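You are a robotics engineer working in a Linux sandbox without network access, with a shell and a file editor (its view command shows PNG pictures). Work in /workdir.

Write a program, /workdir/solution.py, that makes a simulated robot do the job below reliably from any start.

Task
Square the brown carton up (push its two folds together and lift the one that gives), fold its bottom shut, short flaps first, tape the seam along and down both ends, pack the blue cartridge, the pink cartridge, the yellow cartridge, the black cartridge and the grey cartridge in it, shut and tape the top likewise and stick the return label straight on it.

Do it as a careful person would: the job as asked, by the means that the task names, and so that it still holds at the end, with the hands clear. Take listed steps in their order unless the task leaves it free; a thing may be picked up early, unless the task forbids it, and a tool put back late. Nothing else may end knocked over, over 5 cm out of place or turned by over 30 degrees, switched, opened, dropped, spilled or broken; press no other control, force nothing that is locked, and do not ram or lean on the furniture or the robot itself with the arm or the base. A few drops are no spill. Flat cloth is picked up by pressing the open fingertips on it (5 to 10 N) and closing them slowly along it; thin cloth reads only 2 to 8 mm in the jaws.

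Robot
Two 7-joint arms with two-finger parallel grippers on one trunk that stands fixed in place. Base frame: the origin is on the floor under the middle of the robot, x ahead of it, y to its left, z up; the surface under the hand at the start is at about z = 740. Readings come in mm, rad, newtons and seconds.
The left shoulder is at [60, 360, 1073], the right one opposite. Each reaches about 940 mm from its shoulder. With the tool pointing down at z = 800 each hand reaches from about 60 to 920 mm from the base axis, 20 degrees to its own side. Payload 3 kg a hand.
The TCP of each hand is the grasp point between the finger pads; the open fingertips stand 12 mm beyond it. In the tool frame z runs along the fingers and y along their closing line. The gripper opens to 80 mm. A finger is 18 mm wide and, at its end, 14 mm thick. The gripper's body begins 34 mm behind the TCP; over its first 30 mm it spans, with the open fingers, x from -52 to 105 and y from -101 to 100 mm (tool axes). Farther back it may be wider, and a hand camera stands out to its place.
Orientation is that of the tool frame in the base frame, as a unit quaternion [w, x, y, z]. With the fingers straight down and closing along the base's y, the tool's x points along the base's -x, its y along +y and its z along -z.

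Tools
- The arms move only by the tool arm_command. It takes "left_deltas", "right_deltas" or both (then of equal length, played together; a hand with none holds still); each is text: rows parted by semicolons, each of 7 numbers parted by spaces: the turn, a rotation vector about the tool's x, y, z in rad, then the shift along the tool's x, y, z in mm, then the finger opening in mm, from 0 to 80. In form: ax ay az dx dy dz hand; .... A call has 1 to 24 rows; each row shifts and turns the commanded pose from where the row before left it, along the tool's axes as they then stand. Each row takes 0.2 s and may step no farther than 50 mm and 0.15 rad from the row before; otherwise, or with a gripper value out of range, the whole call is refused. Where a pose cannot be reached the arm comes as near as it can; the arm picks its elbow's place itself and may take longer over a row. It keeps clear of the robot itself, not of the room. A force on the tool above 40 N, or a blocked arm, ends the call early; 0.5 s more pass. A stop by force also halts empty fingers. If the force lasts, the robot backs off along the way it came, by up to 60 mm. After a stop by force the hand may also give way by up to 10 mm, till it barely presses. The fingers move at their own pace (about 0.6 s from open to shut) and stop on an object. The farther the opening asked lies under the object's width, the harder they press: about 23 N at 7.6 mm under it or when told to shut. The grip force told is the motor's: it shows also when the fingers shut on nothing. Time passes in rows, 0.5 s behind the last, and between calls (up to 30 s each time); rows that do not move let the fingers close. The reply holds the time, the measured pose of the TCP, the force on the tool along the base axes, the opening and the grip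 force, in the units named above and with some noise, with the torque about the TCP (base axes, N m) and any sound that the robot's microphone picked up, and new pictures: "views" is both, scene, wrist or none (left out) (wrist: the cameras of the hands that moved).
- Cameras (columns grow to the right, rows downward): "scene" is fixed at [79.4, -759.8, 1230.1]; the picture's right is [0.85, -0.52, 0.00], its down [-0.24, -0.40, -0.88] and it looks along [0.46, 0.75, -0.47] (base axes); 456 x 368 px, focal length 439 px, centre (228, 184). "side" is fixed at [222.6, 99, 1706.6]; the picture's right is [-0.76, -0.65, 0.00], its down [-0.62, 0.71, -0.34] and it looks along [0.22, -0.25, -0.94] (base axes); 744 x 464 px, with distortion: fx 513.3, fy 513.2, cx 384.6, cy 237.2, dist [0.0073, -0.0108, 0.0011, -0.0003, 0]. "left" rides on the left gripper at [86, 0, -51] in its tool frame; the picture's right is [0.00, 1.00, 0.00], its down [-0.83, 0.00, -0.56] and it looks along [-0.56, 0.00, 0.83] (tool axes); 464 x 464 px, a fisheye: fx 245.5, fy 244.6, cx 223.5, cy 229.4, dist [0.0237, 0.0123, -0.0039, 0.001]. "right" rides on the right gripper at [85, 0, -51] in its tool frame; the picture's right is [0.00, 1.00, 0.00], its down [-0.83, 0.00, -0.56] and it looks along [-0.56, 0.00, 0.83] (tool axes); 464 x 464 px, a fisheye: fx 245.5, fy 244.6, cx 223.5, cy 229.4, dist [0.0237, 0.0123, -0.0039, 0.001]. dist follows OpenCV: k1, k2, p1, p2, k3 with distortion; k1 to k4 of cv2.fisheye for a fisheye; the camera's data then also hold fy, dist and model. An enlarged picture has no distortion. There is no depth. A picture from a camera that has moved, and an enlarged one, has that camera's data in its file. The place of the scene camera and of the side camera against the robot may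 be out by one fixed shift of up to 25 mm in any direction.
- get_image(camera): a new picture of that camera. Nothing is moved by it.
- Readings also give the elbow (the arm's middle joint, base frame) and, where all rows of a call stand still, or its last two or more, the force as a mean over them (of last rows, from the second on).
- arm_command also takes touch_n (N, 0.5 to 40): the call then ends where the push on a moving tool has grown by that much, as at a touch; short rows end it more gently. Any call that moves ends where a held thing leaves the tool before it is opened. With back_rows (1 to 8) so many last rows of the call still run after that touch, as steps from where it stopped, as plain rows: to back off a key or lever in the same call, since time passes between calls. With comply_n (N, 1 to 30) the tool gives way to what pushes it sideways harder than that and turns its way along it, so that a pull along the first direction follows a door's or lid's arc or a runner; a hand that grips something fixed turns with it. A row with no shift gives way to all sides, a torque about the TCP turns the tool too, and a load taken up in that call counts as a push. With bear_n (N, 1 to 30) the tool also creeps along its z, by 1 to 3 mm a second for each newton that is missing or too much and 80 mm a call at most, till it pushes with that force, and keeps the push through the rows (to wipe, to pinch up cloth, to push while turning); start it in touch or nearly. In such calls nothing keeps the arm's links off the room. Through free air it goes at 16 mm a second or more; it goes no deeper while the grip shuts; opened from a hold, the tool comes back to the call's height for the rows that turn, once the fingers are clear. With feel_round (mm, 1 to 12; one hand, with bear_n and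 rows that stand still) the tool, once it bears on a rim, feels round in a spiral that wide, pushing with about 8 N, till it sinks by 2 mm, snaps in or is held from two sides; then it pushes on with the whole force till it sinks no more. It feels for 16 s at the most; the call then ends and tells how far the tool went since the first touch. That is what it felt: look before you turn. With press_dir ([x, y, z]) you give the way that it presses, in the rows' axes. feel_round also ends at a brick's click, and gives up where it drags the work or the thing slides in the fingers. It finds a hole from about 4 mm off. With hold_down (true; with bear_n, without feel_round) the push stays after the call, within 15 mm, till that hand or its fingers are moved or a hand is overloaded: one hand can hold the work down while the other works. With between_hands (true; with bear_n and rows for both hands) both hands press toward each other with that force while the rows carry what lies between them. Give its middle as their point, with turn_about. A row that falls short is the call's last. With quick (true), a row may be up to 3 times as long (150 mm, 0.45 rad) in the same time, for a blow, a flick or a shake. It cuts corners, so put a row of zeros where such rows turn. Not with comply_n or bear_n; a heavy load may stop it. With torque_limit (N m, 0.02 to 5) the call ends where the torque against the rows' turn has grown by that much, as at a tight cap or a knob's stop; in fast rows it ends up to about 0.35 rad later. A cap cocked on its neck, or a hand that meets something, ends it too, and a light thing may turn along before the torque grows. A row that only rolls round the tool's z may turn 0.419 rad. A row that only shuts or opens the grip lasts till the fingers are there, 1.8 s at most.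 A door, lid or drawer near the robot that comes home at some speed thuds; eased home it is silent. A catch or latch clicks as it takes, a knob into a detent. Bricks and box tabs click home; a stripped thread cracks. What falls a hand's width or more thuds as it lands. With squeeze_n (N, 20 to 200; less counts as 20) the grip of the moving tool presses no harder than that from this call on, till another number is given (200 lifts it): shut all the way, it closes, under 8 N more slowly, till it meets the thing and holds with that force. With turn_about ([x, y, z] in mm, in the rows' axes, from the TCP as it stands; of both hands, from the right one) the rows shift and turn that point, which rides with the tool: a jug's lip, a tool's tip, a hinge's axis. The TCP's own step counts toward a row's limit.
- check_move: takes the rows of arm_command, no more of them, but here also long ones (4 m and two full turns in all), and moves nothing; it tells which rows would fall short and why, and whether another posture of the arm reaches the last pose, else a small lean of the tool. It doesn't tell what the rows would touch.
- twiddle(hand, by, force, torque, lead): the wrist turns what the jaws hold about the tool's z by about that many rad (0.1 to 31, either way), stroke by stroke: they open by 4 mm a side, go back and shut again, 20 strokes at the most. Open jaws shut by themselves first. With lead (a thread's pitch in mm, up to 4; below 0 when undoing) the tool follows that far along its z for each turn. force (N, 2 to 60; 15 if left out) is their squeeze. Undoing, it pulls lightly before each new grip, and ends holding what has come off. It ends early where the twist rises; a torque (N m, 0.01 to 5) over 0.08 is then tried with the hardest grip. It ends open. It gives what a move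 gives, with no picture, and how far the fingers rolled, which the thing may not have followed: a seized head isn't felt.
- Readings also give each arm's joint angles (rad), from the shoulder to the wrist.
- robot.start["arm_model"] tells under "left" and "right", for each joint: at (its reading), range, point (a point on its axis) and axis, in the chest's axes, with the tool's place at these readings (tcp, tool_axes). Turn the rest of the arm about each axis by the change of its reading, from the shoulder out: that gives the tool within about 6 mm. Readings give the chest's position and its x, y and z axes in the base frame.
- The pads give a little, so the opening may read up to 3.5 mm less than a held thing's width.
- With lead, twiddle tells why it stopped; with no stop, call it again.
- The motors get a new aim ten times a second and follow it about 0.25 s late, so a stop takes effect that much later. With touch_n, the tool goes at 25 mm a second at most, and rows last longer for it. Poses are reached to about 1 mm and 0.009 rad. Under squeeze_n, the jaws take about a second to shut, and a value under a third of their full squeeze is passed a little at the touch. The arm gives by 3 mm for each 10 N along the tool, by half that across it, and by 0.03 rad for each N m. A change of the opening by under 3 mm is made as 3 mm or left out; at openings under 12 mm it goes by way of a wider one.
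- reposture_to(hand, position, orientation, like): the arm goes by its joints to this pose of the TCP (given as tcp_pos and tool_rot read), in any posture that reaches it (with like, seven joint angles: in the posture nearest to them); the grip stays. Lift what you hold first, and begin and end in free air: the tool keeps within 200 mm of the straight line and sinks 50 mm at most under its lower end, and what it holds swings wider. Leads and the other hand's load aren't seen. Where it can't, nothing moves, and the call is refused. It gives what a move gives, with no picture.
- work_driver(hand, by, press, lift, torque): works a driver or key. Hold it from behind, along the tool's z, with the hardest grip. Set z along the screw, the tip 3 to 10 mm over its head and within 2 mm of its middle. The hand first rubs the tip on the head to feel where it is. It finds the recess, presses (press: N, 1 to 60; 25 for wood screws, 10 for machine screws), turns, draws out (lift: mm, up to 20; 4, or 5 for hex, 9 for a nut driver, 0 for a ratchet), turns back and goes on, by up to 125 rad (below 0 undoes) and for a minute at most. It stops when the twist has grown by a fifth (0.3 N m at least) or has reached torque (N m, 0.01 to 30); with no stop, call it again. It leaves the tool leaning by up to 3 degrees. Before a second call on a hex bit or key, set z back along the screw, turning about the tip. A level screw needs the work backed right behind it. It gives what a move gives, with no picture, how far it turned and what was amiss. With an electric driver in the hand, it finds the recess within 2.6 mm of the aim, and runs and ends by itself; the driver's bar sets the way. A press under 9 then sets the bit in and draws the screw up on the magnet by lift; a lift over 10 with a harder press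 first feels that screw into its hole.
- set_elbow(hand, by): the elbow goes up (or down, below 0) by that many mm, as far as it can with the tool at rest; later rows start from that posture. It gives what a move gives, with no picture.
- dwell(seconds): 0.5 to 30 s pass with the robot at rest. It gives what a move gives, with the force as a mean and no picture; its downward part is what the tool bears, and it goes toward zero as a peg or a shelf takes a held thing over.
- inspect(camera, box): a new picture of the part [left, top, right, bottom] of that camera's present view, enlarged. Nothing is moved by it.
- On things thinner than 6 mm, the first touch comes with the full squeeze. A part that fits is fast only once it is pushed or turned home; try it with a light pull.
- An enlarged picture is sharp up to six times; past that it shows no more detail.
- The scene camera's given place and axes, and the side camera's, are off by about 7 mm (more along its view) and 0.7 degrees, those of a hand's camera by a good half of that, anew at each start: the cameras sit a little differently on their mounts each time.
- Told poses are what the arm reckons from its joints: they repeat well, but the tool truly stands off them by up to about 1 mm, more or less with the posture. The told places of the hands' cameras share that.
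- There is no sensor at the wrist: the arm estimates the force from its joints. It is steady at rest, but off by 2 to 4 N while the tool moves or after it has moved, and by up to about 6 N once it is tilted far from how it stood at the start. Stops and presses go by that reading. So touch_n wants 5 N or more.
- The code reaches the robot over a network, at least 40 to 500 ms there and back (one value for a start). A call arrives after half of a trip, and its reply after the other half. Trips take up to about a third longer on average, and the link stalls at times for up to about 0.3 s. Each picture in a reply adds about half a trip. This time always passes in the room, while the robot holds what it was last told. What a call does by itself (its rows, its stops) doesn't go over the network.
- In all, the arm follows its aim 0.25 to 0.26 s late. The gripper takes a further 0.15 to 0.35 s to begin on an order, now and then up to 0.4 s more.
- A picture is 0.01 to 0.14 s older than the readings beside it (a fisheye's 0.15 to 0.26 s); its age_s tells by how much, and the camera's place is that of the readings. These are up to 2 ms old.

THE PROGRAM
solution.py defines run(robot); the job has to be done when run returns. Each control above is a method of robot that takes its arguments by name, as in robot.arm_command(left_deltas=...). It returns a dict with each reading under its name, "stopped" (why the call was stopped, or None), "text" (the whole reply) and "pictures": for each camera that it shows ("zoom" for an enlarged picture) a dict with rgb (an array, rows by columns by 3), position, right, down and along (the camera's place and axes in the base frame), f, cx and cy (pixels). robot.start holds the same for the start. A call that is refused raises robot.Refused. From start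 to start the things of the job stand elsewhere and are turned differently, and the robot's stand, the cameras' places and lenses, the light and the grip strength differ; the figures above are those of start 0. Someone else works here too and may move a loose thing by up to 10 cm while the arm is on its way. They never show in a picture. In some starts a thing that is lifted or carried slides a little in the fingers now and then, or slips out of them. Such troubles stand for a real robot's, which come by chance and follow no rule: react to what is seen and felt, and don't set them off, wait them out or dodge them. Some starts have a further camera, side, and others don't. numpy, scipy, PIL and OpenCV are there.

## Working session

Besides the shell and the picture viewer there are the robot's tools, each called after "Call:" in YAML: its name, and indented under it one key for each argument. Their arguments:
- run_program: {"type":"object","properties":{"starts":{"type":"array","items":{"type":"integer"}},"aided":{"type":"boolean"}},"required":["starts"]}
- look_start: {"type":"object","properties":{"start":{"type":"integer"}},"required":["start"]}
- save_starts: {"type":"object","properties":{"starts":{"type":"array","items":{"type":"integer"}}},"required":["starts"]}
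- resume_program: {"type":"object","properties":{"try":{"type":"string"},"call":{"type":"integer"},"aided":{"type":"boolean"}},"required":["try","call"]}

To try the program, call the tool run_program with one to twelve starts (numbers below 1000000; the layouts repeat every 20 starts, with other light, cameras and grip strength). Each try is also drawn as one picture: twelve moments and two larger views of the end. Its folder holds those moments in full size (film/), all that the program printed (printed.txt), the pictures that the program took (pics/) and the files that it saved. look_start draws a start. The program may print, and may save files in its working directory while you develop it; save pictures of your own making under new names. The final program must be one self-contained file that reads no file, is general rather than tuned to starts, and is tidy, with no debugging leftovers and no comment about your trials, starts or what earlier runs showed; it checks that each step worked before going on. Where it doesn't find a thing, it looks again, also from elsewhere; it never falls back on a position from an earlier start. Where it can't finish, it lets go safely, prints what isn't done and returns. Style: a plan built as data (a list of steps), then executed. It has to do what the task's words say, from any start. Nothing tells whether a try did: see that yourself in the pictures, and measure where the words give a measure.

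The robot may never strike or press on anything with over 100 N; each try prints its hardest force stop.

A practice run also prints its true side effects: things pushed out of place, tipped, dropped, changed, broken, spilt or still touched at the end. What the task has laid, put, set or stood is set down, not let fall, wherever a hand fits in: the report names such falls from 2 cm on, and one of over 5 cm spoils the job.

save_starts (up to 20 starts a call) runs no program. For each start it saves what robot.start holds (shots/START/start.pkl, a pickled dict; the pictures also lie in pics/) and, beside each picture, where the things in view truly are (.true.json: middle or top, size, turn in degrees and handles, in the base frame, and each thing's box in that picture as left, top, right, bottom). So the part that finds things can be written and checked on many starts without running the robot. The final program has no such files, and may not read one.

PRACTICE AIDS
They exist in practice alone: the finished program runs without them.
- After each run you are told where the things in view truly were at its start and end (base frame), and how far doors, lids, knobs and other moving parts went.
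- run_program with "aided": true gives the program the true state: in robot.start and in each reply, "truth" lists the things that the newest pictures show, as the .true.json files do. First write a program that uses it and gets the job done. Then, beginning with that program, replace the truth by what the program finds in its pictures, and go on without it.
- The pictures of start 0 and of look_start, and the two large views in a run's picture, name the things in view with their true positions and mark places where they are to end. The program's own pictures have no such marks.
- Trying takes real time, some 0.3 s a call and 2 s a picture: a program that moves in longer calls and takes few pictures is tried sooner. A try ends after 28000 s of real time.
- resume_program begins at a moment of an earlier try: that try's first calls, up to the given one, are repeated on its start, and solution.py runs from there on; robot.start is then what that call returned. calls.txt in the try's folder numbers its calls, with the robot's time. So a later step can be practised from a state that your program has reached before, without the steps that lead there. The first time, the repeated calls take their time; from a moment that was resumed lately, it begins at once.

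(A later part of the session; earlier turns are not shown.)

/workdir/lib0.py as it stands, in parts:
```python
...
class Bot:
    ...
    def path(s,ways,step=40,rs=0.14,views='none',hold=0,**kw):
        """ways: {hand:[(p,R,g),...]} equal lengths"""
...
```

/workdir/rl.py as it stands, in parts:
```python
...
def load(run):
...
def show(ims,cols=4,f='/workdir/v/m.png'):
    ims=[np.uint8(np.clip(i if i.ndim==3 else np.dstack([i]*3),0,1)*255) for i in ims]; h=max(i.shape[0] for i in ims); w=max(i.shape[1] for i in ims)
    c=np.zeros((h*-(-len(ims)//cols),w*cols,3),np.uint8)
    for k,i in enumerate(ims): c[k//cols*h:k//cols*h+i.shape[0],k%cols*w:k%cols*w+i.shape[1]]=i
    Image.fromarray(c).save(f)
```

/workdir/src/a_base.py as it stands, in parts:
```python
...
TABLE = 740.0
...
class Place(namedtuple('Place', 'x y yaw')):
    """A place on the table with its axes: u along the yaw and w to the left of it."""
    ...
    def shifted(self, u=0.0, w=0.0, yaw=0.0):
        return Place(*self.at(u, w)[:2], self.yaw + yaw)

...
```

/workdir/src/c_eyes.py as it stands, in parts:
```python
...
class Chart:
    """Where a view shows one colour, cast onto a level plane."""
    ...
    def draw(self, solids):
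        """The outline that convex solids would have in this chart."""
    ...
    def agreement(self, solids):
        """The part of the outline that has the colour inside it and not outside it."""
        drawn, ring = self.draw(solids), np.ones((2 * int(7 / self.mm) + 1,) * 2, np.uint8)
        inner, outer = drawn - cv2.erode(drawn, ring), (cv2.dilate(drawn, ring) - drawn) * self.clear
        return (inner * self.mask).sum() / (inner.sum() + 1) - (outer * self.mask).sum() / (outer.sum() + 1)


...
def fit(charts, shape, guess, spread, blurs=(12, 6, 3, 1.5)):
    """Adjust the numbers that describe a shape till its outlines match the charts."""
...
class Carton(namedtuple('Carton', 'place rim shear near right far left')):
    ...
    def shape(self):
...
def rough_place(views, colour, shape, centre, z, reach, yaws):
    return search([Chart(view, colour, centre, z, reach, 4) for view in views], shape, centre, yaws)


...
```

```bash
cd /workdir; cat src/d_poses.py; cat lg.sh; cat rl.py; cat mont.py
```

```text
# ------------------------------------------------------------------ where the hands go

def pressing_flat(flat, lift):
    """Fingertips of both hands on top of the flat carton."""
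    return {hand: tips_on(flat.at(110 * side, 0, TABLE + 11.3 + 1.3 * side + lift),
                          leaning(side * flat.u, 20 + 5 * side, -flat.u), 60, Z) for hand, side in SIDE.items()}


def fold_line(angle):
    """Where along the flat carton its rising fold is kept while it opens."""
    return (LENGTH + WIDTH) / 2 + np.interp(angle, [35, 60], [0, 20])


def backstop(flat, angle, squeeze):
    """The left hand against the fold that stays on the table."""
    tilt = np.interp(angle, [41, 85], [0, 33])
    u = fold_line(angle) - LENGTH - WIDTH * cos(angle) + squeeze
    height = TABLE + np.interp(angle, [28, 40], [2, 4.5]) + 18 * sin(tilt)
    return pose_with((-9, 0, TIP), flat.at(u, 0, height), leaning(-flat.u, tilt, -flat.u), 50)


def between_folds(flat, angle, squeeze):
    """Both hands against the two folds of the carton, which is opened to an angle."""
    fold = flat.at(fold_line(angle) - squeeze / 2, 0, TABLE + 9 + WIDTH * sin(angle))
    return {'left': backstop(flat, angle, squeeze / 2), 'right': pose_with((-9, 0, 0), fold, axes(-Z, flat.u), 50)}


def astride_fold(flat, crease, angle, press, grip=16):
    """The right fingers astride the raised fold, whose wall is hinged at u = crease."""
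    steep = np.interp(angle, [25, 55], [72, 60])
    inset = 16 / sin(steep) if angle < steep else 16 * (sin(steep) + cos(steep) * cos(angle) / sin(angle))
    u = crease + (WIDTH - press) * cos(angle) + CARD * sin(angle) - inset
    roof = flat.at(u, 0, TABLE + 2 * CARD + (WIDTH - press) * sin(angle))
    return pose_with((0, grip / 2, TIP), roof, leaning(flat.u, 90 - steep, -flat.w), grip)


def standing_up(tube, angle, goal, hand, skew):
    """A pinch on the upper bottom flap of the lying carton, and the way that stands it up at goal."""
    side = SIDE[hand]
    ahead = tube.w * cos(skew) - side * tube.u * sin(skew)
    flap = tube.at(WIDTH * cos(angle) + 50 * side, 10 - DEPTH / 2 - FLAP, TABLE + 1.5 * CARD + WIDTH * sin(angle))
    pinch = Pose(flap, axes(ahead, side * tube.u), 0)
    middle = tube.shifted(WIDTH / 2 * cos(angle))
    path = []
    for share in np.linspace(0, 1, 13):
        place, pitch = middle.toward(goal, share), 90 * share
        R = turn(Z, place.yaw - tube.yaw) @ turn(tube.u, -pitch)
        height = TABLE + 15 + (CARD + WIDTH / 2) * cos(pitch) + (DEPTH / 2 + FLAP) * sin(pitch)
        offset = pinch.p - middle.at(z=TABLE + CARD + WIDTH / 2)
        path.append(Pose(place.at(z=height) + R @ offset, R @ pinch.R, 0))
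    return pinch, path


def on_flap(hinge, inward, x, angle, reach, tilt, grip, face=1, gap=0):
    """The inner fingertip on the outer (face 1) or inner (face -1) side of a flap that leans inward by angle."""
    R = leaning(-inward, tilt, x)
    inner = np.sign(R[:, 1] @ inward)
    along = inward * sin(angle) + Z * cos(angle)
    normal = face * (Z * sin(angle) - inward * cos(angle))
    if face > 0 and angle < -tilt:
        edge = hinge + along * FLAP + normal * CARD / 2 - inward * gap
        return pose_with((0, inner * (grip / 2 + FINGER), TIP - 15), edge, R, grip)
    clear = (CARD if face > 0 else 0) + FINGER / 2 * abs(R[:, 1] @ normal) + gap
    return pose_with((0, inner * (grip + FINGER) / 2, TIP), hinge + along * reach + normal * clear, R, grip)


def on_short_flaps(box, rim, shear, angle, gap=0):
    across = box.w * sin(shear) + box.u * cos(shear)
    reach, tilt = np.interp(angle, [90, 130], [50, 42]), np.interp(angle, [110, 152], [25, 15])
    return {hand: on_flap(box.at(side * LENGTH / 2, 0, rim - SHORT_DROP), -side * np.cross(across, Z), -across,
                          angle, reach, tilt, 80, gap=gap) for hand, side in SIDE.items()}


def on_long_flaps(box, rim, angle, gap=0):
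    reach = np.interp(angle, [-15, 20, 70], [60, 48, 40])
    tilt, grip = np.interp(angle, [-20, 15], [15, 35]), np.interp(angle, [-70, -25], [10, 80])
    return {hand: on_flap(box.at(0, side * WIDTH / 2, rim), -side * box.w, side * box.u,
                          angle, reach, tilt, grip, gap=gap) for hand, side in SIDE.items()}


def inside_long_flaps(box, rim, angle, gap=0):
    tilt, grip = np.interp(angle, [-70, -30], [15, 25]), np.interp(angle, [-90, -30], [40, 80])
    return {hand: on_flap(box.at(0, side * WIDTH / 2, rim), -side * box.w, side * box.u,
                          angle, 55, tilt, grip, face=-1, gap=gap) for hand, side in SIDE.items()}


def squeezing(box, height, gap, ends, tilt):
    """Both hands against the end walls or the long walls of the carton."""
    across, half = (box.u, LENGTH / 2) if ends else (box.w, WIDTH / 2)
    return {hand: tips_on(box.at(z=height) + side * across * (half + CARD + gap),
                          leaning(side * across, tilt, side * across), 60, side * across)
            for hand, side in SIDE.items()}


def rolling(box, height, gap, pitch, roll):
    """Both hands against the end walls, pitched down from level and rolled about the carton's length."""
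    poses = {}
    for hand, side in SIDE.items():
        out = side * box.u
        R = turn(box.u, roll) @ leaning(out, 90 - pitch, out * sin(pitch) - Z * cos(pitch))
        poses[hand] = tips_on(box.at(side * (LENGTH / 2 + CARD + gap), 0, height), R, 60, out)
    return poses


def holding_down(box, rim, angle):
    """The left fingertips on the nearer long flap, clear of the seam."""
    spot = box.at(0, 22 * sin(angle) - CARD * cos(angle) - WIDTH / 2, rim + 22 * cos(angle) + CARD * sin(angle))
    return tips_on(spot, leaning(-box.w, 55, Z), 70, Z)


ROLLER = np.array([223.0, -32.0, 29.0])     # in the gun's frame: from the handle's middle, on the table
END = LENGTH / 2 + CARD + 12                # along the carton, where the roller's middle is as it touches an end wall
GUN_OUTLINE = (120, 25, 52), (-61, 0, 10), (223, -32, 12)      # circles round its roll, its butt and its roller
GUN_GRASP = Pose(np.array([54.0, 0.0, 30.0]), axes(-Z, -X), 0)


def gun_lying(place, grasp, lift=0):
    """The right hand on the gun that lies on the table."""
    R = turn(Z, place.yaw)
    return Pose(place.at(z=TABLE + lift) + R @ grasp.p, R @ grasp.R, 0)


def gun_raising(place, grasp, aloft, yaw):
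    """The way on which the lying gun is lifted and swung till it hangs head down, where its weight can't turn it."""
    way = [gun_lying(place, grasp, lift) for lift in (30, 170)]
    for share in np.linspace(0, 1, 6)[1:]:
        turned = place.shifted(yaw=wrap(yaw - place.yaw) * share)
        R = turn(turned.w, 90 * share) @ gun_lying(turned, grasp).R
        way.append(Pose(way[1].p + (aloft - way[1].p) * [share, share, np.sqrt(share)], R, 0))
    return way


def on_butt(place, a, height, lean):
    """The right hand near the butt of a gun that points along a place, leaning toward its head."""
    return Pose(place.at(a, 0, TABLE + height), leaning(place.u, lean, -place.u), 0)


def tipping_gun(home):
    """The way on which a gun that hangs by its butt is swung past upright and laid down on its other side."""
    back = home.shifted(yaw=180)
    arc = [on_butt(back, 305 * cos(angle) - 255, 30 * cos(angle) + 292 * sin(angle), 15 + angle * 0.4)
           for angle in sweep(78, 2, 8)]
    return [on_butt(back, -190, 310, -10), on_butt(back, -190, 310, 46), *arc]


def gun_working(box, rim, grasp, along, height, lean, aside=0, bank=0):
    """The right hand with the gun's roller over the seam, its handle leaning ahead."""
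    R = turn(box.u, bank) @ turn(box.w, lean) @ axes(box.w, -Z)
    return Pose(box.at(along, aside, rim + CARD + height) + R @ (grasp.p - ROLLER), R @ grasp.R, 0)


def hand_outline(pose):
    """Points on the outside of a hand: fingertips, fingers, body, drive, camera and wrist."""
    finger = pose.grip / 2 + np.array([0, 0.5, 1]) * FINGER
    parts = (((-9, 0, 9), finger, (TIP, 0)), ((-9, 9), finger[2:] + 10, (-22,)), ((-20, 20), range(1, 102, 20), (-34,)),
             ((-52,), (16,), (-44, -78)), ((90, 105), (13,), (-47, -66)), ((-45, 45), (0, 30), (-100, -150, -200)))
    points = np.array([point for part in parts for point in itertools.product(*part)])
    return pose.p + np.r_[points, points * [1, -1, 1]] @ pose.R.T


def cartridge_pinches(cartridge):
    """Pinches on the corners of a cartridge, each with its drawbacks. With a slant, its other end hangs low."""
    slants = {27: 0, 36: 1, 45: 2, 54: 3, 18: 4, 9: 6, 0: 7}
    for (closing, other), s, t, slant in itertools.product(((1, 2), (2, 1)), (-1, 1), (-1, 1), slants):
        along, down = cartridge.R[:, 0] * s, cartridge.R[:, other] * t
        R = axes(down * cos(slant) + along * sin(slant), along * cos(slant) - down * sin(slant))
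        p = cartridge.p - (along * CARTRIDGE[0] + down * CARTRIDGE[other]) / 2 + R @ (15 * sin(45 - slant) + 1, 0, 6)
        if -R[2, 2] > cos(50) and (cartridge.p - p) @ R[:, 2] > 10:
            for room in (18, 13, 8):
                yield Pose(p, R, CARTRIDGE[closing] + room), slants[slant] + 4 * closing - room / 5 - along[1] / 2


def in_carton(box, hand, held, w, lift=0, grip=0):
    """A hand as deep in the open carton as it fits with the cartridge that is given in its frame."""
    height = max(TABLE + 75, FLOOR + 1 + held.corners()[:, 2].max())
    u = np.clip(9 - held.p[0], -45, -7)
    return Pose(box.at(SIDE[hand] * u, w, height + lift), axes(-Z, SIDE[hand] * box.u), grip)


def label_pinch(label, side, back, lift, grip):
    """The left fingers at the end of the label that stands out of its feeder, with the camera on one side."""
    return Pose(label.at(-46 - back, 0, TABLE + 78 + lift), leaning(-label.u, 30, side * label.w), grip)


def taking_label(label, side):
    """The way on which the lower finger gets under the label's end, bends it up, and the hand peels it off."""
    stations = (19, 22, 40), (0, 0, 40), (-2, 3, 25), (-3, 8, 14), (-3, 18, 0), (-10, 42, 0), (-30, 107, 0)
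    return [label_pinch(label, side, *station) for station in stations]


def laying(spot, side, back, lift, grip=0):
    """The left fingertips with the label's end, behind and above the spot that its middle is to lie on."""
    return pose_with(TIP * Z, spot.at(-back, 0, RIM_UPRIGHT + CARD + lift), leaning(-spot.u, 45, side * spot.w), grip)


def laying_label(spot, side):
    """The way on which the label's free end meets the carton, and the rest is swung down about it."""
    arc = [laying(spot, side, np.sqrt(92 ** 2 - lift ** 2) - 50, lift) for lift in (72, 62, 50, 40, 30, 20, 12)]
    return [laying(spot, side, 20, 95), *arc]


DAB = 5, 2.5, 0.5, -1.5, -3.5, -3.5, 5      # heights of the fingertips in one gentle press


def dabbing(spot, u, lift, grip=30):
    """The right fingertips on the label."""
    return tips_on(spot.at(u, 0, RIM_UPRIGHT + CARD + lift), leaning(spot.u, 25, spot.u), grip, Z)


#!/bin/bash
# lg.sh RUN FROM TO [f]  : log between step headers; f keeps the force lines
f=$(ls -d runs/$1* | head -1)/printed.txt
sed -n "/^#$2 /,/^#$3 /p" $f | sed 's/ g[0-9.]*\( \|$\)/&/g; s/  */ /g; s/\[ /[/g; s/the force on the tool passed its limit at/LIMIT/; s/ (the readings are.*//' | cut -c1-150 | grep -v '^ *$' | if [ -z "$4" ]; then grep -v 'F\[' ; else cat; fi
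"""load a run's vision log: L=load('078_start0'); each entry (name, views, args, result, truth)"""
import os,glob,json,pickle,re
os.environ['OMP_NUM_THREADS']='1'
from PIL import Image
exec(''.join(open('/workdir/src/%s.py'%n).read()+'\n' for n in('a_base','b_arms','c_eyes','d_poses')))
z=open('/workdir/src/z_dev.py').read(); exec(z[z.index('def plain'):z.index('def snapshot')]); exec(z[z.index('def carton_error'):z.index('def spy')])
np.set_printoptions(precision=2,suppress=True,linewidth=200)
def pic(f):
    j=json.load(open(f[:-3]+'json')); p={k:(np.array(v) if isinstance(v,list) else v) for k,v in j.items()}; p['rgb']=np.array(Image.open(f).convert('RGB')); return p
def load(run):
    d=sorted(glob.glob('/workdir/runs/'+run+'*'))[0]; LOG,M,W=pickle.load(open(d+'/log.pkl','rb'))
    calls=[l.split() for l in open(d+'/calls.txt')]; ns=[int(c[0]) for c in calls if c[0].isdigit() and c[3] in('get_image','inspect')]
    fs=sorted(glob.glob(d+'/pics/*.png'),key=lambda f:int(os.path.basename(f).split('_')[0])); fs=[f for f in fs if not os.path.basename(f).startswith('000')]
    F=dict(zip(ns[::-1],fs[::-1])); out=[]
    for name,vs,args,r,t in map(rich,LOG):
        V=[]
        for n,o in vs:
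            h='left' if 'left' in os.path.basename(F[n]) else 'right'; v=View(pic(F[n]),o,M[h],W[h]); v.hand=h; v.file=F[n]; V.append(v)
        out.append((name,V,args,r,t))
    return out
def show(ims,cols=4,f='/workdir/v/m.png'):
    ims=[np.uint8(np.clip(i if i.ndim==3 else np.dstack([i]*3),0,1)*255) for i in ims]; h=max(i.shape[0] for i in ims); w=max(i.shape[1] for i in ims)
    c=np.zeros((h*-(-len(ims)//cols),w*cols,3),np.uint8)
    for k,i in enumerate(ims): c[k//cols*h:k//cols*h+i.shape[0],k%cols*w:k%cols*w+i.shape[1]]=i
    Image.fromarray(c).save(f)
import sys,cv2,numpy as np
def mont(files,out,cols=3,w=None,label=True):
    ims=[cv2.imread(f) for f in files]
    H=max(i.shape[0] for i in ims); W=max(i.shape[1] for i in ims)
    if w: H=int(H*w/W); W0=W; W=w
    cells=[]
    for f,i in zip(files,ims):
        if w: 
            s=min(W/i.shape[1],H/i.shape[0]); i=cv2.resize(i,None,fx=s,fy=s,interpolation=cv2.INTER_AREA if s<1 else cv2.INTER_CUBIC)
        c=np.zeros((H,W,3),np.uint8); i=i[:H,:W]; c[:i.shape[0],:i.shape[1]]=i
        if label: cv2.putText(c,f.split('/')[-1][:-4],(3,14),0,0.45,(0,255,255),1)
        cells.append(c)
    while len(cells)%cols: cells.append(np.zeros((H,W,3),np.uint8))
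    cv2.imwrite(out,np.vstack([np.hstack(cells[i:i+cols]) for i in range(0,len(cells),cols)]))
if __name__=='__main__':
    mont(sys.argv[4:],sys.argv[1],int(sys.argv[2]),int(sys.argv[3]) or None)
```

```bash
cd /workdir; ./lg.sh 103_start44 8 99 f | tail -150; ls runs/103_start44
```

```text
 481 r [434 -411 1070] F[-1 -2 0] g80.1 RP 
 482 l [539 -51 880] F[1 -2 1] g79.7 r [434 -411 880] F[0 -1 0] g80.1 
 483 l [525 -107 806] F[-1 -4 3] g80.1 r [449 -355 806] F[0 1 5] g80.1 
 485 l [521 -120 857] F[0 -1 -1] g79.7 r [453 -341 856] F[0 0 -1] g80.1 
 486 l [522 -120 1070] F[1 0 -1] g79.7 r [453 -342 1070] F[-1 -1 0] g80.1 
 487 l [524 -91 1199] F[1 0 -1] g79.7 RP 
 488 r [450 -370 1199] F[0 -2 -1] g80.1 RP 
 489 l [524 -92 1199] F[1 0 0] g79.7 r [450 -370 1199] F[0 -2 -2] g80.1 
 491 carton 0.63 (488 -229 -107) s92 L-78 -88 S81 77 err 0.8 -1.4 -0.1 | wall 89 -90 -78 86 91
#19 fold_long @491 t1019
 492 l [313 -175 1070] F[2 -2 0] g79.7 RP 
 493 r [663 -282 1070] F[0 -1 -1] g80.1 RP 
 494 l [314 -175 836] F[0 -2 1] g9.5 r [664 -283 836] F[-2 -1 0] g9.2 
 495 l [371 -193 882] F[-2 1 4] g78.2 r [605 -265 882] F[1 -3 2] g79.1 
 496 l [412 -206 832] F[1 0 8] g78.9 r [565 -253 832] F[0 0 6] g79.7 
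 498 l [377 -194 876] F[1 -2 0] g78.2 r [598 -263 877] F[-1 -2 -1] g79.1 
 499 l [377 -195 1071] F[1 -2 0] g78.2 r [598 -263 1070] F[0 -1 -1] g79.1 
 500 l [526 -90 1199] F[1 -2 0] g78.2 RP 
 501 r [451 -368 1199] F[0 0 1] g79.1 RP 
 502 l [526 -90 1199] F[0 0 -1] g78.2 r [451 -368 1200] F[0 0 0] g79.1 
 504 carton 0.69 (486 -228 -108) s92 L36 29 S81 84 err 0.7 -0.2 -0.5 | wall 89 30 36 86 91
#20 take_gun @504 t1056
 505 l [384 -196 1070] F[2 0 0] g78.2 RP 
 506 r [587 -260 1070] F[-1 -2 -1] g79.1 RP 
 507 l [383 -196 827] F[1 0 1] g60.2 r [588 -261 826] F[0 0 0] g60.0 
 508 l [399 -202 826] F[-9 3 1] g60.4 r [571 -256 828] F[8 -4 -3] g60.0 
 509 l [430 -236 825] F[-7 7 -1] g60.4 r [531 -387 828] F[7 -11 -2] g60.2 
 510 l [420 -221 827] F[2 -2 1] g60.2 r [541 -402 826] F[-1 0 -1] g60.0 
 511 l [420 -220 1070] F[0 -1 0] g60.2 r [541 -403 1070] F[1 -1 -1] g60.0 
 512 l [517 -172 1200] F[1 -2 1] g60.2 RP 
 513 r [442 -450 1200] F[-1 0 0] g60.0 RP 
 514 l [517 -172 1200] F[1 0 1] g80.1 r [443 -450 1200] F[-1 0 0] g80.1 
 516 carton 0.68 (480 -312 -147) s92 L35 30 S96 84 err 0.8 0.3 -0.5 | wall 89 30 36 86 91
 517 l [479 400 1090] F[0 -1 0] g80.1 RP 
 518 r [587 -623 1132] F[-1 1 0] g80.1 RP 
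 519 r [587 -622 1132] F[-1 1 0] g80.1 
 521 r [586 -362 1131] F[-1 -1 -1] g80.1 
 522 gun NOT FOUND
 522 OVERTURNED NOT FOUND
 522 gun NOT FOUND
 522 OVERTURNED NOT FOUND
 523 r [707 -497 1070] F[-1 -1 0] g80.1 RP 
 524 r [707 -497 940] F[-1 -1 0] g80.1 
 525 gun NOT FOUND ([717.0, -501.0, 767.0])
 525 OVERTURNED NOT FOUND ([717.0, -501.0, 767.0])
 526 r [707 -497 1070] F[0 0 0] g80.1 
 527 r [707 -607 1070] F[0 -2 2] g80.1 RP 
 528 r [707 -608 940] F[0 -2 1] g80.1 
 529 gun NOT FOUND ([717.0, -501.0, 767.0])
 529 OVERTURNED NOT FOUND ([717.0, -501.0, 767.0])
 530 r [707 -608 1071] F[-1 -2 0] g80.1 
 531 r [707 -387 1070] F[-1 -2 2] g80.1 RP 
 532 r [707 -388 940] F[1 -1 1] g80.1 
 533 gun NOT FOUND ([717.0, -501.0, 767.0])
 533 OVERTURNED NOT FOUND ([717.0, -501.0, 767.0])
 534 r [707 -388 1071] F[0 -1 -1] g80.1 
 535 r [802 -495 1070] F[1 0 0] g80.1 RP 
 536 r [817 -498 940] F[0 -2 0] g80.1 
 537 gun NOT FOUND ([717.0, -501.0, 767.0])
 537 OVERTURNED NOT FOUND ([717.0, -501.0, 767.0])
 538 r [802 -495 1070] F[0 -1 -2] g80.1 
 539 r [597 -498 1070] F[0 -2 0] g80.1 RP 
 540 r [596 -498 940] F[-2 -1 1] g80.1 
 541 gun NOT FOUND ([717.0, -501.0, 767.0])
 541 OVERTURNED NOT FOUND ([717.0, -501.0, 767.0])
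FAILED 541 [('take_gun', 1552), ('pick_gun_up', 1534)]
Could not take the tape gun for the top: the tape gun is not to be seen
 542 r [596 -498 1070] F[1 -1 0] g80.1 
 543 r [401 -650 1090] F[0 -1 0] g80.1 RP 
#20 take_gun @543 t1123
 544 l [524 -147 1194] F[1 -1 0] g80.1 RP 
 545 r [442 -451 1199] F[-1 -1 -1] g80.1 RP 
 546 l [524 -147 1194] F[0 0 -1] g80.1 r [442 -451 1199] F[-1 -1 -1] g80.1 
 548 carton 0.71 (481 -313 -147) s92 L35 33 S96 84 err 0.5 1.2 -0.3 | wall 89 30 36 86 91
 549 l [480 401 1090] F[2 -1 0] g80.1 RP 
 550 r [587 -623 1132] F[-1 0 1] g80.1 RP 
 551 r [587 -623 1131] F[-1 -1 1] g80.1 
 553 r [587 -363 1131] F[0 -2 -1] g80.1 
 554 gun NOT FOUND
 554 OVERTURNED NOT FOUND
 554 gun NOT FOUND
 554 OVERTURNED NOT FOUND
 555 r [704 -498 1070] F[0 0 1] g80.1 RP 
 556 r [704 -498 940] F[-1 -1 0] g80.1 
 557 gun NOT FOUND ([717.0, -501.0, 767.0])
 557 OVERTURNED NOT FOUND ([717.0, -501.0, 767.0])
 558 r [704 -498 1070] F[-1 -1 0] g80.1 
 559 r [704 -609 1070] F[0 -1 0] g80.1 RP 
 560 r [704 -608 940] F[0 -1 1] g80.1 
 561 gun NOT FOUND ([717.0, -501.0, 767.0])
 561 OVERTURNED NOT FOUND ([717.0, -501.0, 767.0])
 562 r [704 -608 1070] F[-1 -2 -1] g80.1 
 563 r [703 -390 1069] F[0 -1 1] g80.1 RP 
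 564 r [703 -388 940] F[-1 -2 0] g80.1 
 565 gun NOT FOUND ([717.0, -501.0, 767.0])
 565 OVERTURNED NOT FOUND ([717.0, -501.0, 767.0])
 566 r [703 -388 1070] F[-1 -2 -2] g80.1 
 567 r [804 -497 1070] F[-1 0 0] g80.1 RP 
 568 r [813 -498 941] F[0 -2 -1] g80.1 
 569 gun NOT FOUND ([717.0, -501.0, 767.0])
 569 OVERTURNED NOT FOUND ([717.0, -501.0, 767.0])
 570 r [804 -497 1070] F[-2 -2 0] g80.1 
 571 r [593 -498 1070] F[0 -3 0] g80.1 RP 
 572 r [594 -498 940] F[0 -2 -1] g80.1 
 573 gun NOT FOUND ([717.0, -501.0, 767.0])
 573 OVERTURNED NOT FOUND ([717.0, -501.0, 767.0])
FAILED 573 [('take_gun', 1552), ('pick_gun_up', 1534)]
Could not take the tape gun for the top: the tape gun is not to be seen
 574 r [594 -498 1070] F[-1 -2 -1] g80.1 
 575 r [399 -650 1090] F[1 -1 -2] g80.1 RP 
#20 take_gun @575 t1169
 576 l [525 -148 1194] F[2 0 -1] g80.1 RP 
 577 r [443 -452 1200] F[-1 -2 0] g80.1 RP 
 578 l [525 -148 1194] F[1 0 0] g80.1 r [443 -452 1200] F[-1 -2 0] g80.1 
 580 carton 0.73 (481 -313 -147) s92 L35 33 S96 91 err 0.4 1.1 -0.2 | wall 89 30 36 86 91
 581 l [480 400 1090] F[1 -2 0] g80.1 RP 
 582 r [587 -623 1132] F[0 -1 1] g80.1 RP 
 583 r [587 -623 1132] F[-1 -2 1] g80.1 
 585 r [587 -363 1132] F[0 -1 -1] g80.1 
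 586 gun NOT FOUND
 586 OVERTURNED NOT FOUND
 586 gun NOT FOUND
 586 OVERTURNED NOT FOUND
 587 r [704 -498 1070] F[0 -2 -1] g80.1 RP 
 588 r [704 -498 940] F[1 -2 -1] g80.1 
 589 gun NOT FOUND ([717.0, -501.0, 767.0])
 589 OVERTURNED NOT FOUND ([717.0, -501.0, 767.0])
 590 r [703 -498 1070] F[-1 -1 -1] g80.1 
 591 r [704 -608 1069] F[1 -1 -1] g80.1 RP 
 592 r [704 -608 940] F[0 -2 1] g80.1 
 593 gun NOT FOUND ([717.0, -501.0, 767.0])
 593 OVERTURNED NOT FOUND ([717.0, -501.0, 767.0])
 594 r [703 -608 1070] F[0 -1 -2] g80.1 
 595 r [703 -390 1069] F[0 -1 -1] g80.1 RP 
 596 r [704 -388 940] F[1 -2 0] g80.1 
 597 gun NOT FOUND ([717.0, -501.0, 767.0])
 597 OVERTURNED NOT FOUND ([717.0, -501.0, 767.0])
 598 r [703 -388 1070] F[0 -1 0] g80.1 
 599 r [804 -496 1070] F[-1 -2 1] g80.1 RP 
 600 r [814 -498 941] F[0 -1 1] g80.1 
 601 gun NOT FOUND ([717.0, -501.0, 767.0])
 601 OVERTURNED NOT FOUND ([717.0, -501.0, 767.0])
 602 r [804 -496 1070] F[0 -1 -2] g80.1 
 603 r [593 -498 1070] F[0 -2 1] g80.1 RP 
 604 r [594 -498 940] F[0 -2 -2] g80.1 
 605 gun NOT FOUND ([717.0, -501.0, 767.0])
 605 OVERTURNED NOT FOUND ([717.0, -501.0, 767.0])
FAILED 605 [('take_gun', 1552), ('pick_gun_up', 1534)]
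the tape gun is not to be seen
END t1212 [(9, 'stopped (right hand): the held thing left the tool'), (9, 'the right hand fell short of its pose'), (9, 'stopped in row 16 (right hand
calls.txt
film
film.png
log.pkl
pics
printed.txt
solution.py
state_0.bin
state_1.bin
state_10.bin
state_11.bin
state_12.bin
state_13.bin
state_14.bin
state_15.bin
state_16.bin
state_17.bin
state_18.bin
state_19.bin
state_2.bin
state_20.bin
state_20a.bin
state_20b.bin
state_3.bin
state_4.bin
state_5.bin
state_6.bin
state_7.bin
state_8.bin
state_9.bin
state_9a.bin
state_9b.bin
state_9c.bin
```

```bash
cd /workdir; ./lg.sh 103_start44 9 10 f | cut -c1-130 | head -90; cat > gv.py <<'E'
import sys
from rl import *
L=load(sys.argv[1]); ns=[int(x) for x in sys.argv[2:]]
seen={}
for name,V,args,r,t in L:
    for v in V:
        seen[v.file]=v
calls=[l.split() for l in open(sorted(glob.glob('/workdir/runs/'+sys.argv[1]+'*'))[0]+'/calls.txt')]
d=sorted(glob.glob('/workdir/runs/'+sys.argv[1]+'*'))[0]
N=[int(c[0]) for c in calls if c[0].isdigit() and c[3] in('get_image','inspect')]
fs=sorted(glob.glob(d+'/pics/*.png'),key=lambda f:int(os.path.basename(f).split('_')[0])); fs=[f for f in fs if not os.path.basename(f).startswith('000')]
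F=dict(zip(N[::-1],fs[::-1]))
show([np.array(Image.open(F[n]).convert('RGB'))/255 for n in ns],min(len(ns),3))
E
python3 gv.py 103_start44 522 525 529
```

```text
#9 return_gun @193 t443
 194 r [459 -326 1250] F[-2 -2 -5] g21.9/30 
 195 l [449 -263 974] F[0 0 -2] g69.7 
 196 r [481 -571 1247] F[0 -2 -4] g21.9/30 RP 
 197 l [449 -263 1068] F[0 -1 -1] g69.7 
 198 l [590 111 1110] F[1 0 0] g69.7 RP 
 199 l [589 110 1110] F[1 0 1] g69.7 RP stopped (right hand): the held thing left the tool; the commanded pose is now the measured
FAILED 199 [('return_gun', 1636), ('lay_gun_down', 1622)]
Could not put the tape gun back after the bottom: stopped (right hand): the held thing left the tool; the commanded pose is now th
 200 l [590 110 1160] F[2 2 -1] g69.7 
 201 r [480 -572 1248] F[-2 0 1] g13.9 
 202 l [480 400 1090] F[1 -1 1] g69.7 RP 
 203 r [400 -650 1090] F[0 0 -1] g13.9 RP 
#9 return_gun @203 t462
 204 r [586 -621 1131] F[0 -1 -1] g13.9 RP 
 205 r [586 -621 1131] F[0 -1 -1] g79.7 
 207 r [586 -361 1131] F[-1 -2 0] g79.7 
 208 gun NOT FOUND
 208 OVERTURNED NOT FOUND
 208 gun (749 -428 173)
 209 r [696 -422 1070] F[-1 -1 1] g79.7 RP 
 210 r [696 -421 940] F[0 -1 -2] g79.7 
 211 gun (752 -428 173) err -3.0 0.3 0.1
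 212 r [699 -422 820] F[-1 -1 1] g44.7 
 213 r [698 -421 770] F[0 0 1] g44.7 
 214 r [698 -421 770] F[0 0 2] g21.9/30 
 215 r [699 -422 800] F[-1 -2 -6] g21.9/30 
 216 r [627 -470 1081] F[-1 -1 -4] g21.9/30 
 217 r [566 -512 1136] F[-1 -1 -4] g21.9/30 
 218 r [565 -510 1138] F[0 -1 -4] g21.9/30 
FAILED 218 [('return_gun', 1635), ('pick_gun_up', 1547)]
Could not put the tape gun back after the bottom: the right hand fell short of its pose
 219 r [565 -511 1247] F[-1 -2 -5] g21.9/30 
 220 l [480 400 1140] F[-1 0 -1] g69.7 
 221 r [531 -467 1247] F[-2 -1 -4] g21.9/30 RP 
 222 r [493 -458 1247] F[-1 0 -4] g21.9/30 RP 
 223 r [501 -499 1247] F[-1 -2 -4] g21.9/30 RP 
 224 r [480 -572 1247] F[-1 -1 -3] g21.9/30 RP 
 225 l [480 400 1090] F[0 1 1] g69.7 RP 
 226 droop 1.9 true 0.7 c [-32.8 17.5 1.9] grasp 54.0
 227 r [511 -571 1108] F[-3 -1 -5] g21.9/30 
 228 r [538 -570 940] F[-1 -1 -3] g21.9/30 
 229 r [538 -570 800] F[-1 -1 -5] g21.9/30 
 230 r [538 -570 770] F[1 -2 -2] g21.9/30 stopped in row 12 (right hand): the force on the tool changed by as much as was asked; t
 231 r [538 -570 770] F[1 -1 1] g44.9 
 232 r [538 -570 820] F[-1 0 -1] g44.9 
 233 r [538 -571 1070] F[-1 -1 0] g44.9 
 234 r [399 -650 1090] F[0 1 0] g44.9 RP 
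#9 return_gun @234 t534
 235 r [538 -568 1070] F[-1 -1 1] g44.9 RP 
 236 r [539 -570 940] F[0 0 0] g79.9 
 237 gun (489 -547 -26) err -2.0 -0.4 -0.4
 238 r [537 -570 820] F[-1 0 0] g44.9 
 239 r [538 -571 770] F[0 0 0] g44.9 
 240 r [538 -571 770] F[-1 -2 0] g21.9/30 
 241 r [538 -570 800] F[-1 0 -5] g21.9/30 
 242 r [518 -570 1085] F[-2 0 -4] g21.9/30 
 243 r [480 -572 1190] F[-2 -1 -5] g21.9/30 
 244 droop 1.3 true 0.2 c [-32.2 17.4 1. ] grasp 54.0
 245 r [480 -572 1247] F[-2 -1 -5] g21.9/30 
 246 l [480 399 1140] F[0 0 0] g69.7 
 247 r [480 -572 1247] F[-2 -1 -4] g21.9/30 RP 
 248 l [480 400 1090] F[0 -1 1] g69.7 RP 
 249 droop 1.3 true 0.1 c [-32.4 16.9 1.4] grasp 54.0
 250 r [497 -571 1148] F[-1 -2 0] g0.0/23 stopped in row 16 (right hand): the held thing left the tool; the commanded pose is now 
FAILED 250 [('return_gun', 1636), ('lay_gun_down', 1627)]
Could not put the tape gun back after the bottom: stopped in row 16 (right hand): the held thing left the tool; the commanded pose
 251 r [497 -571 1248] F[-2 -1 1] g0.0/23 
 252 l [480 400 1140] F[0 1 0] g69.7 
 253 r [497 -570 1248] F[-2 0 0] g13.9 
 254 l [480 400 1090] F[1 1 0] g69.7 RP 
 255 r [400 -650 1090] F[2 -2 0] g13.9 RP 
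#9 return_gun @255 t574
 256 r [586 -620 1132] F[0 -2 -1] g13.9 RP 
 257 r [586 -621 1132] F[0 -1 -1] g79.6 
 259 r [587 -361 1131] F[0 -1 -2] g79.6 
 260 gun NOT FOUND
 260 OVERTURNED NOT FOUND
 260 gun NOT FOUND
 260 OVERTURNED NOT FOUND
 261 r [707 -497 1070] F[-2 -1 0] g79.6 RP 
 262 r [707 -496 940] F[-1 -1 1] g79.6 
 263 gun NOT FOUND ([717.0, -501.0, 767.0])
 263 OVERTURNED NOT FOUND ([717.0, -501.0, 767.0])
 264 r [707 -496 1070] F[0 -2 -1] g79.6 
 265 r [707 -606 1070] F[0 -1 -2] g79.6 RP 
 266 r [707 -606 940] F[-1 -1 0] g79.6 
 267 gun NOT FOUND ([717.0, -501.0, 767.0])
 267 OVERTURNED NOT FOUND ([717.0, -501.0, 767.0])
 268 r [707 -606 1070] F[-1 -2 -2] g79.6 
```

View /workdir/v/m.png

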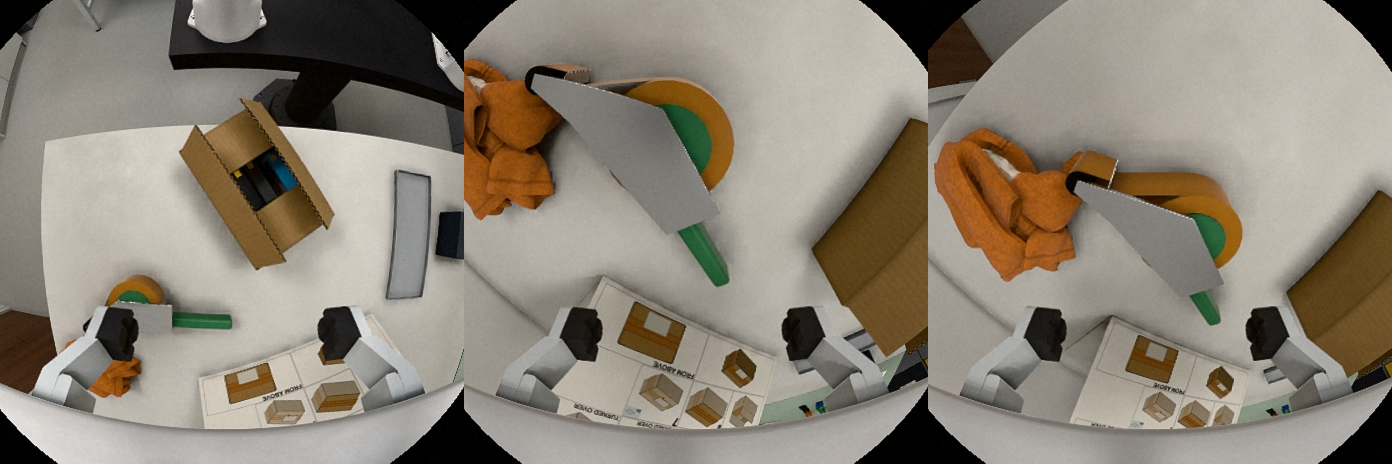

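```bash
cd /workdir; cat > t1.py <<'E'
from rl import *
L=load('103_start44'); ims=[]
k=0
for name,V,args,r,t in L:
    if name=='match_gun' and r is None and 'green tape gun' in t and len(V)==1:
        k+=1
        if k%2 or k>10: continue
        spot=args[0]; shape=overturned_gun_shape
        g=rough_place(V,green,shape,spot,TABLE+44,320,range(-180,180,8))
        ch=Chart(V[-1],green,g.shifted(50),TABLE+44,170,1)
        g2=Place(*fit([ch],lambda n:shape(Place(*n)),g,[50,50,20]))
        T=t['green tape gun']; P=Place(*T['centre'][:2],T['yaw']).shifted(-84.7,17)
        print(np.round(g),np.round(g2),[round(ch.agreement([p]),2) for p in shape(g2)],np.round(P),T.get('tilt'))
        ims+=[np.dstack([ch.mask,ch.draw(shape(g2)),ch.draw(shape(P))*0.7])]
show(ims,5)
E
python3 t1.py; cp v/m.png v/m1.png; ./lg.sh 103_start55 8 7 f | cut -c1-130 | head -40;  grep -n 'gun (\|NOT FOUND\|^#\|FAILED' runs/103_start55/printed.txt | sed -n 10,40p
```

```text
[ 736. -403.   84.] [ 742. -391.   85.] [np.float32(0.64), np.float32(0.0)] [ 738. -417.  -93.] 176
[ 692. -501.   76.] [ 686. -537.   91.] [np.float32(0.37), np.float32(0.43)] [ 738. -417.  -93.] 176
[ 736. -401.   84.] [ 742. -399.   87.] [np.float32(0.91), np.float32(0.0)] [ 738. -417.  -93.] 176
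[ 678. -515.   84.] [ 672. -526.   80.] [np.float32(0.13), np.float32(0.54)] [ 738. -417.  -93.] 176
[ 698. -539.  -60.] [ 720. -560.  -70.] [np.float32(0.23), np.float32(0.0)] [ 738. -417.  -93.] 176
#8 tape @163 t342
 164 l [566 99 1110] F[-2 0 2] g80.0 RP 
 165 l [394 -280 1070] F[1 2 1] g80.0 RP 
 166 l [394 -280 961] F[0 3 1] g70.0 
 167 l [398 -286 934] F[0 2 16] g70.0 
 168 r [435 -590 1247] F[-3 3 1] g0.0/31 stopped in row 4 (right hand): the held thing left the tool; the commanded pose is now th
FAILED 168 [('tape', 1596), ('bring', 382)]
Could not tape the bottom: stopped in row 4 (right hand): the held thing left the tool; the commanded pose is now the measured one
 169 l [398 -287 983] F[0 1 0] g70.0 
 170 r [435 -590 1247] F[-3 3 1] g14.0 
 171 l [399 -287 1066] F[0 1 0] g70.0 
 172 l [570 96 1111] F[0 1 -1] g70.0 RP 
 173 l [480 399 1090] F[-2 1 0] g70.0 RP 
 174 r [400 -650 1090] F[-2 0 0] g14.0 RP 
#7 take_gun @174 t365
143:    155 gun (362 -631 -12) err -1.7 0.9 -0.3
152:#8 tape @163 t342
158:FAILED 168 [('tape', 1596), ('bring', 382)]
166:#7 take_gun @174 t365
175:    185 gun NOT FOUND ([598.0, -506.0, 789.0])
176:    185 OVERTURNED NOT FOUND ([598.0, -506.0, 789.0])
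177:    185 gun NOT FOUND ([598.0, -506.0, 789.0])
178:    185 OVERTURNED NOT FOUND ([598.0, -506.0, 789.0])
181:    188 gun NOT FOUND ([598.0, -506.0, 789.0])
182:    188 OVERTURNED NOT FOUND ([598.0, -506.0, 789.0])
186:    192 gun NOT FOUND ([598.0, -506.0, 789.0])
187:    192 OVERTURNED NOT FOUND ([598.0, -506.0, 789.0])
191:    196 gun NOT FOUND
192:    196 OVERTURNED NOT FOUND
196:    200 gun NOT FOUND ([598.0, -506.0, 789.0])
197:    200 OVERTURNED NOT FOUND ([598.0, -506.0, 789.0])
201:    204 gun NOT FOUND ([598.0, -506.0, 789.0])
202:    204 OVERTURNED NOT FOUND ([598.0, -506.0, 789.0])
203:FAILED 204 [('take_gun', 1552), ('pick_gun_up', 1534)]
207:#7 take_gun @206 t412
216:    217 gun NOT FOUND ([598.0, -506.0, 789.0])
217:    217 OVERTURNED NOT FOUND ([598.0, -506.0, 789.0])
218:    217 gun NOT FOUND ([598.0, -506.0, 789.0])
219:    217 OVERTURNED NOT FOUND ([598.0, -506.0, 789.0])
222:    220 gun NOT FOUND ([598.0, -506.0, 789.0])
223:    220 OVERTURNED NOT FOUND ([598.0, -506.0, 789.0])
227:    224 gun NOT FOUND ([598.0, -506.0, 789.0])
228:    224 OVERTURNED NOT FOUND ([598.0, -506.0, 789.0])
232:    228 gun NOT FOUND
233:    228 OVERTURNED NOT FOUND
237:    232 gun NOT FOUND ([598.0, -506.0, 789.0])
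```

View /workdir/v/m1.png

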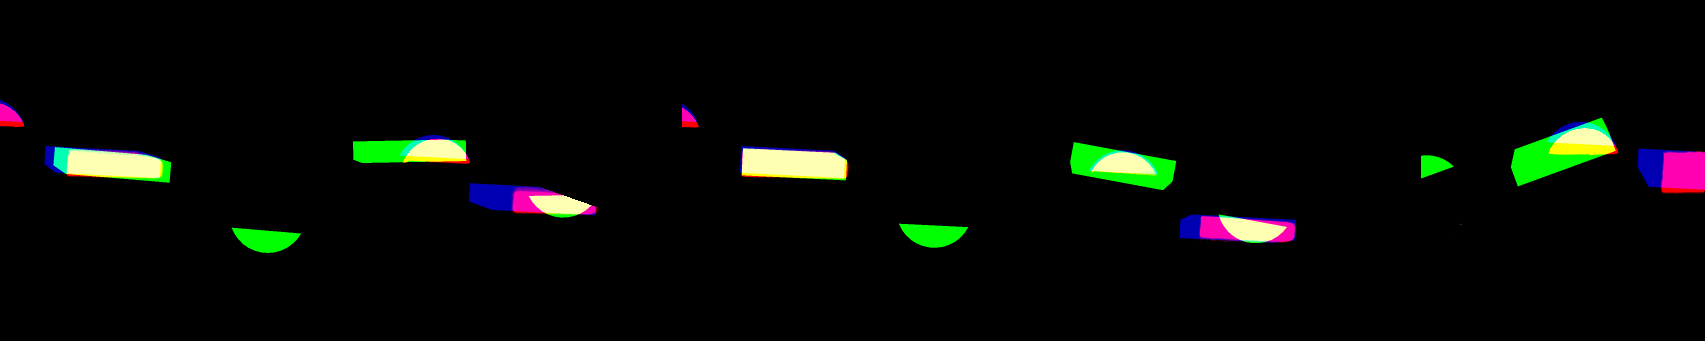

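```bash
cd /workdir; python3 gv.py 103_start55 185 188 192
```

```text
(no output)
```

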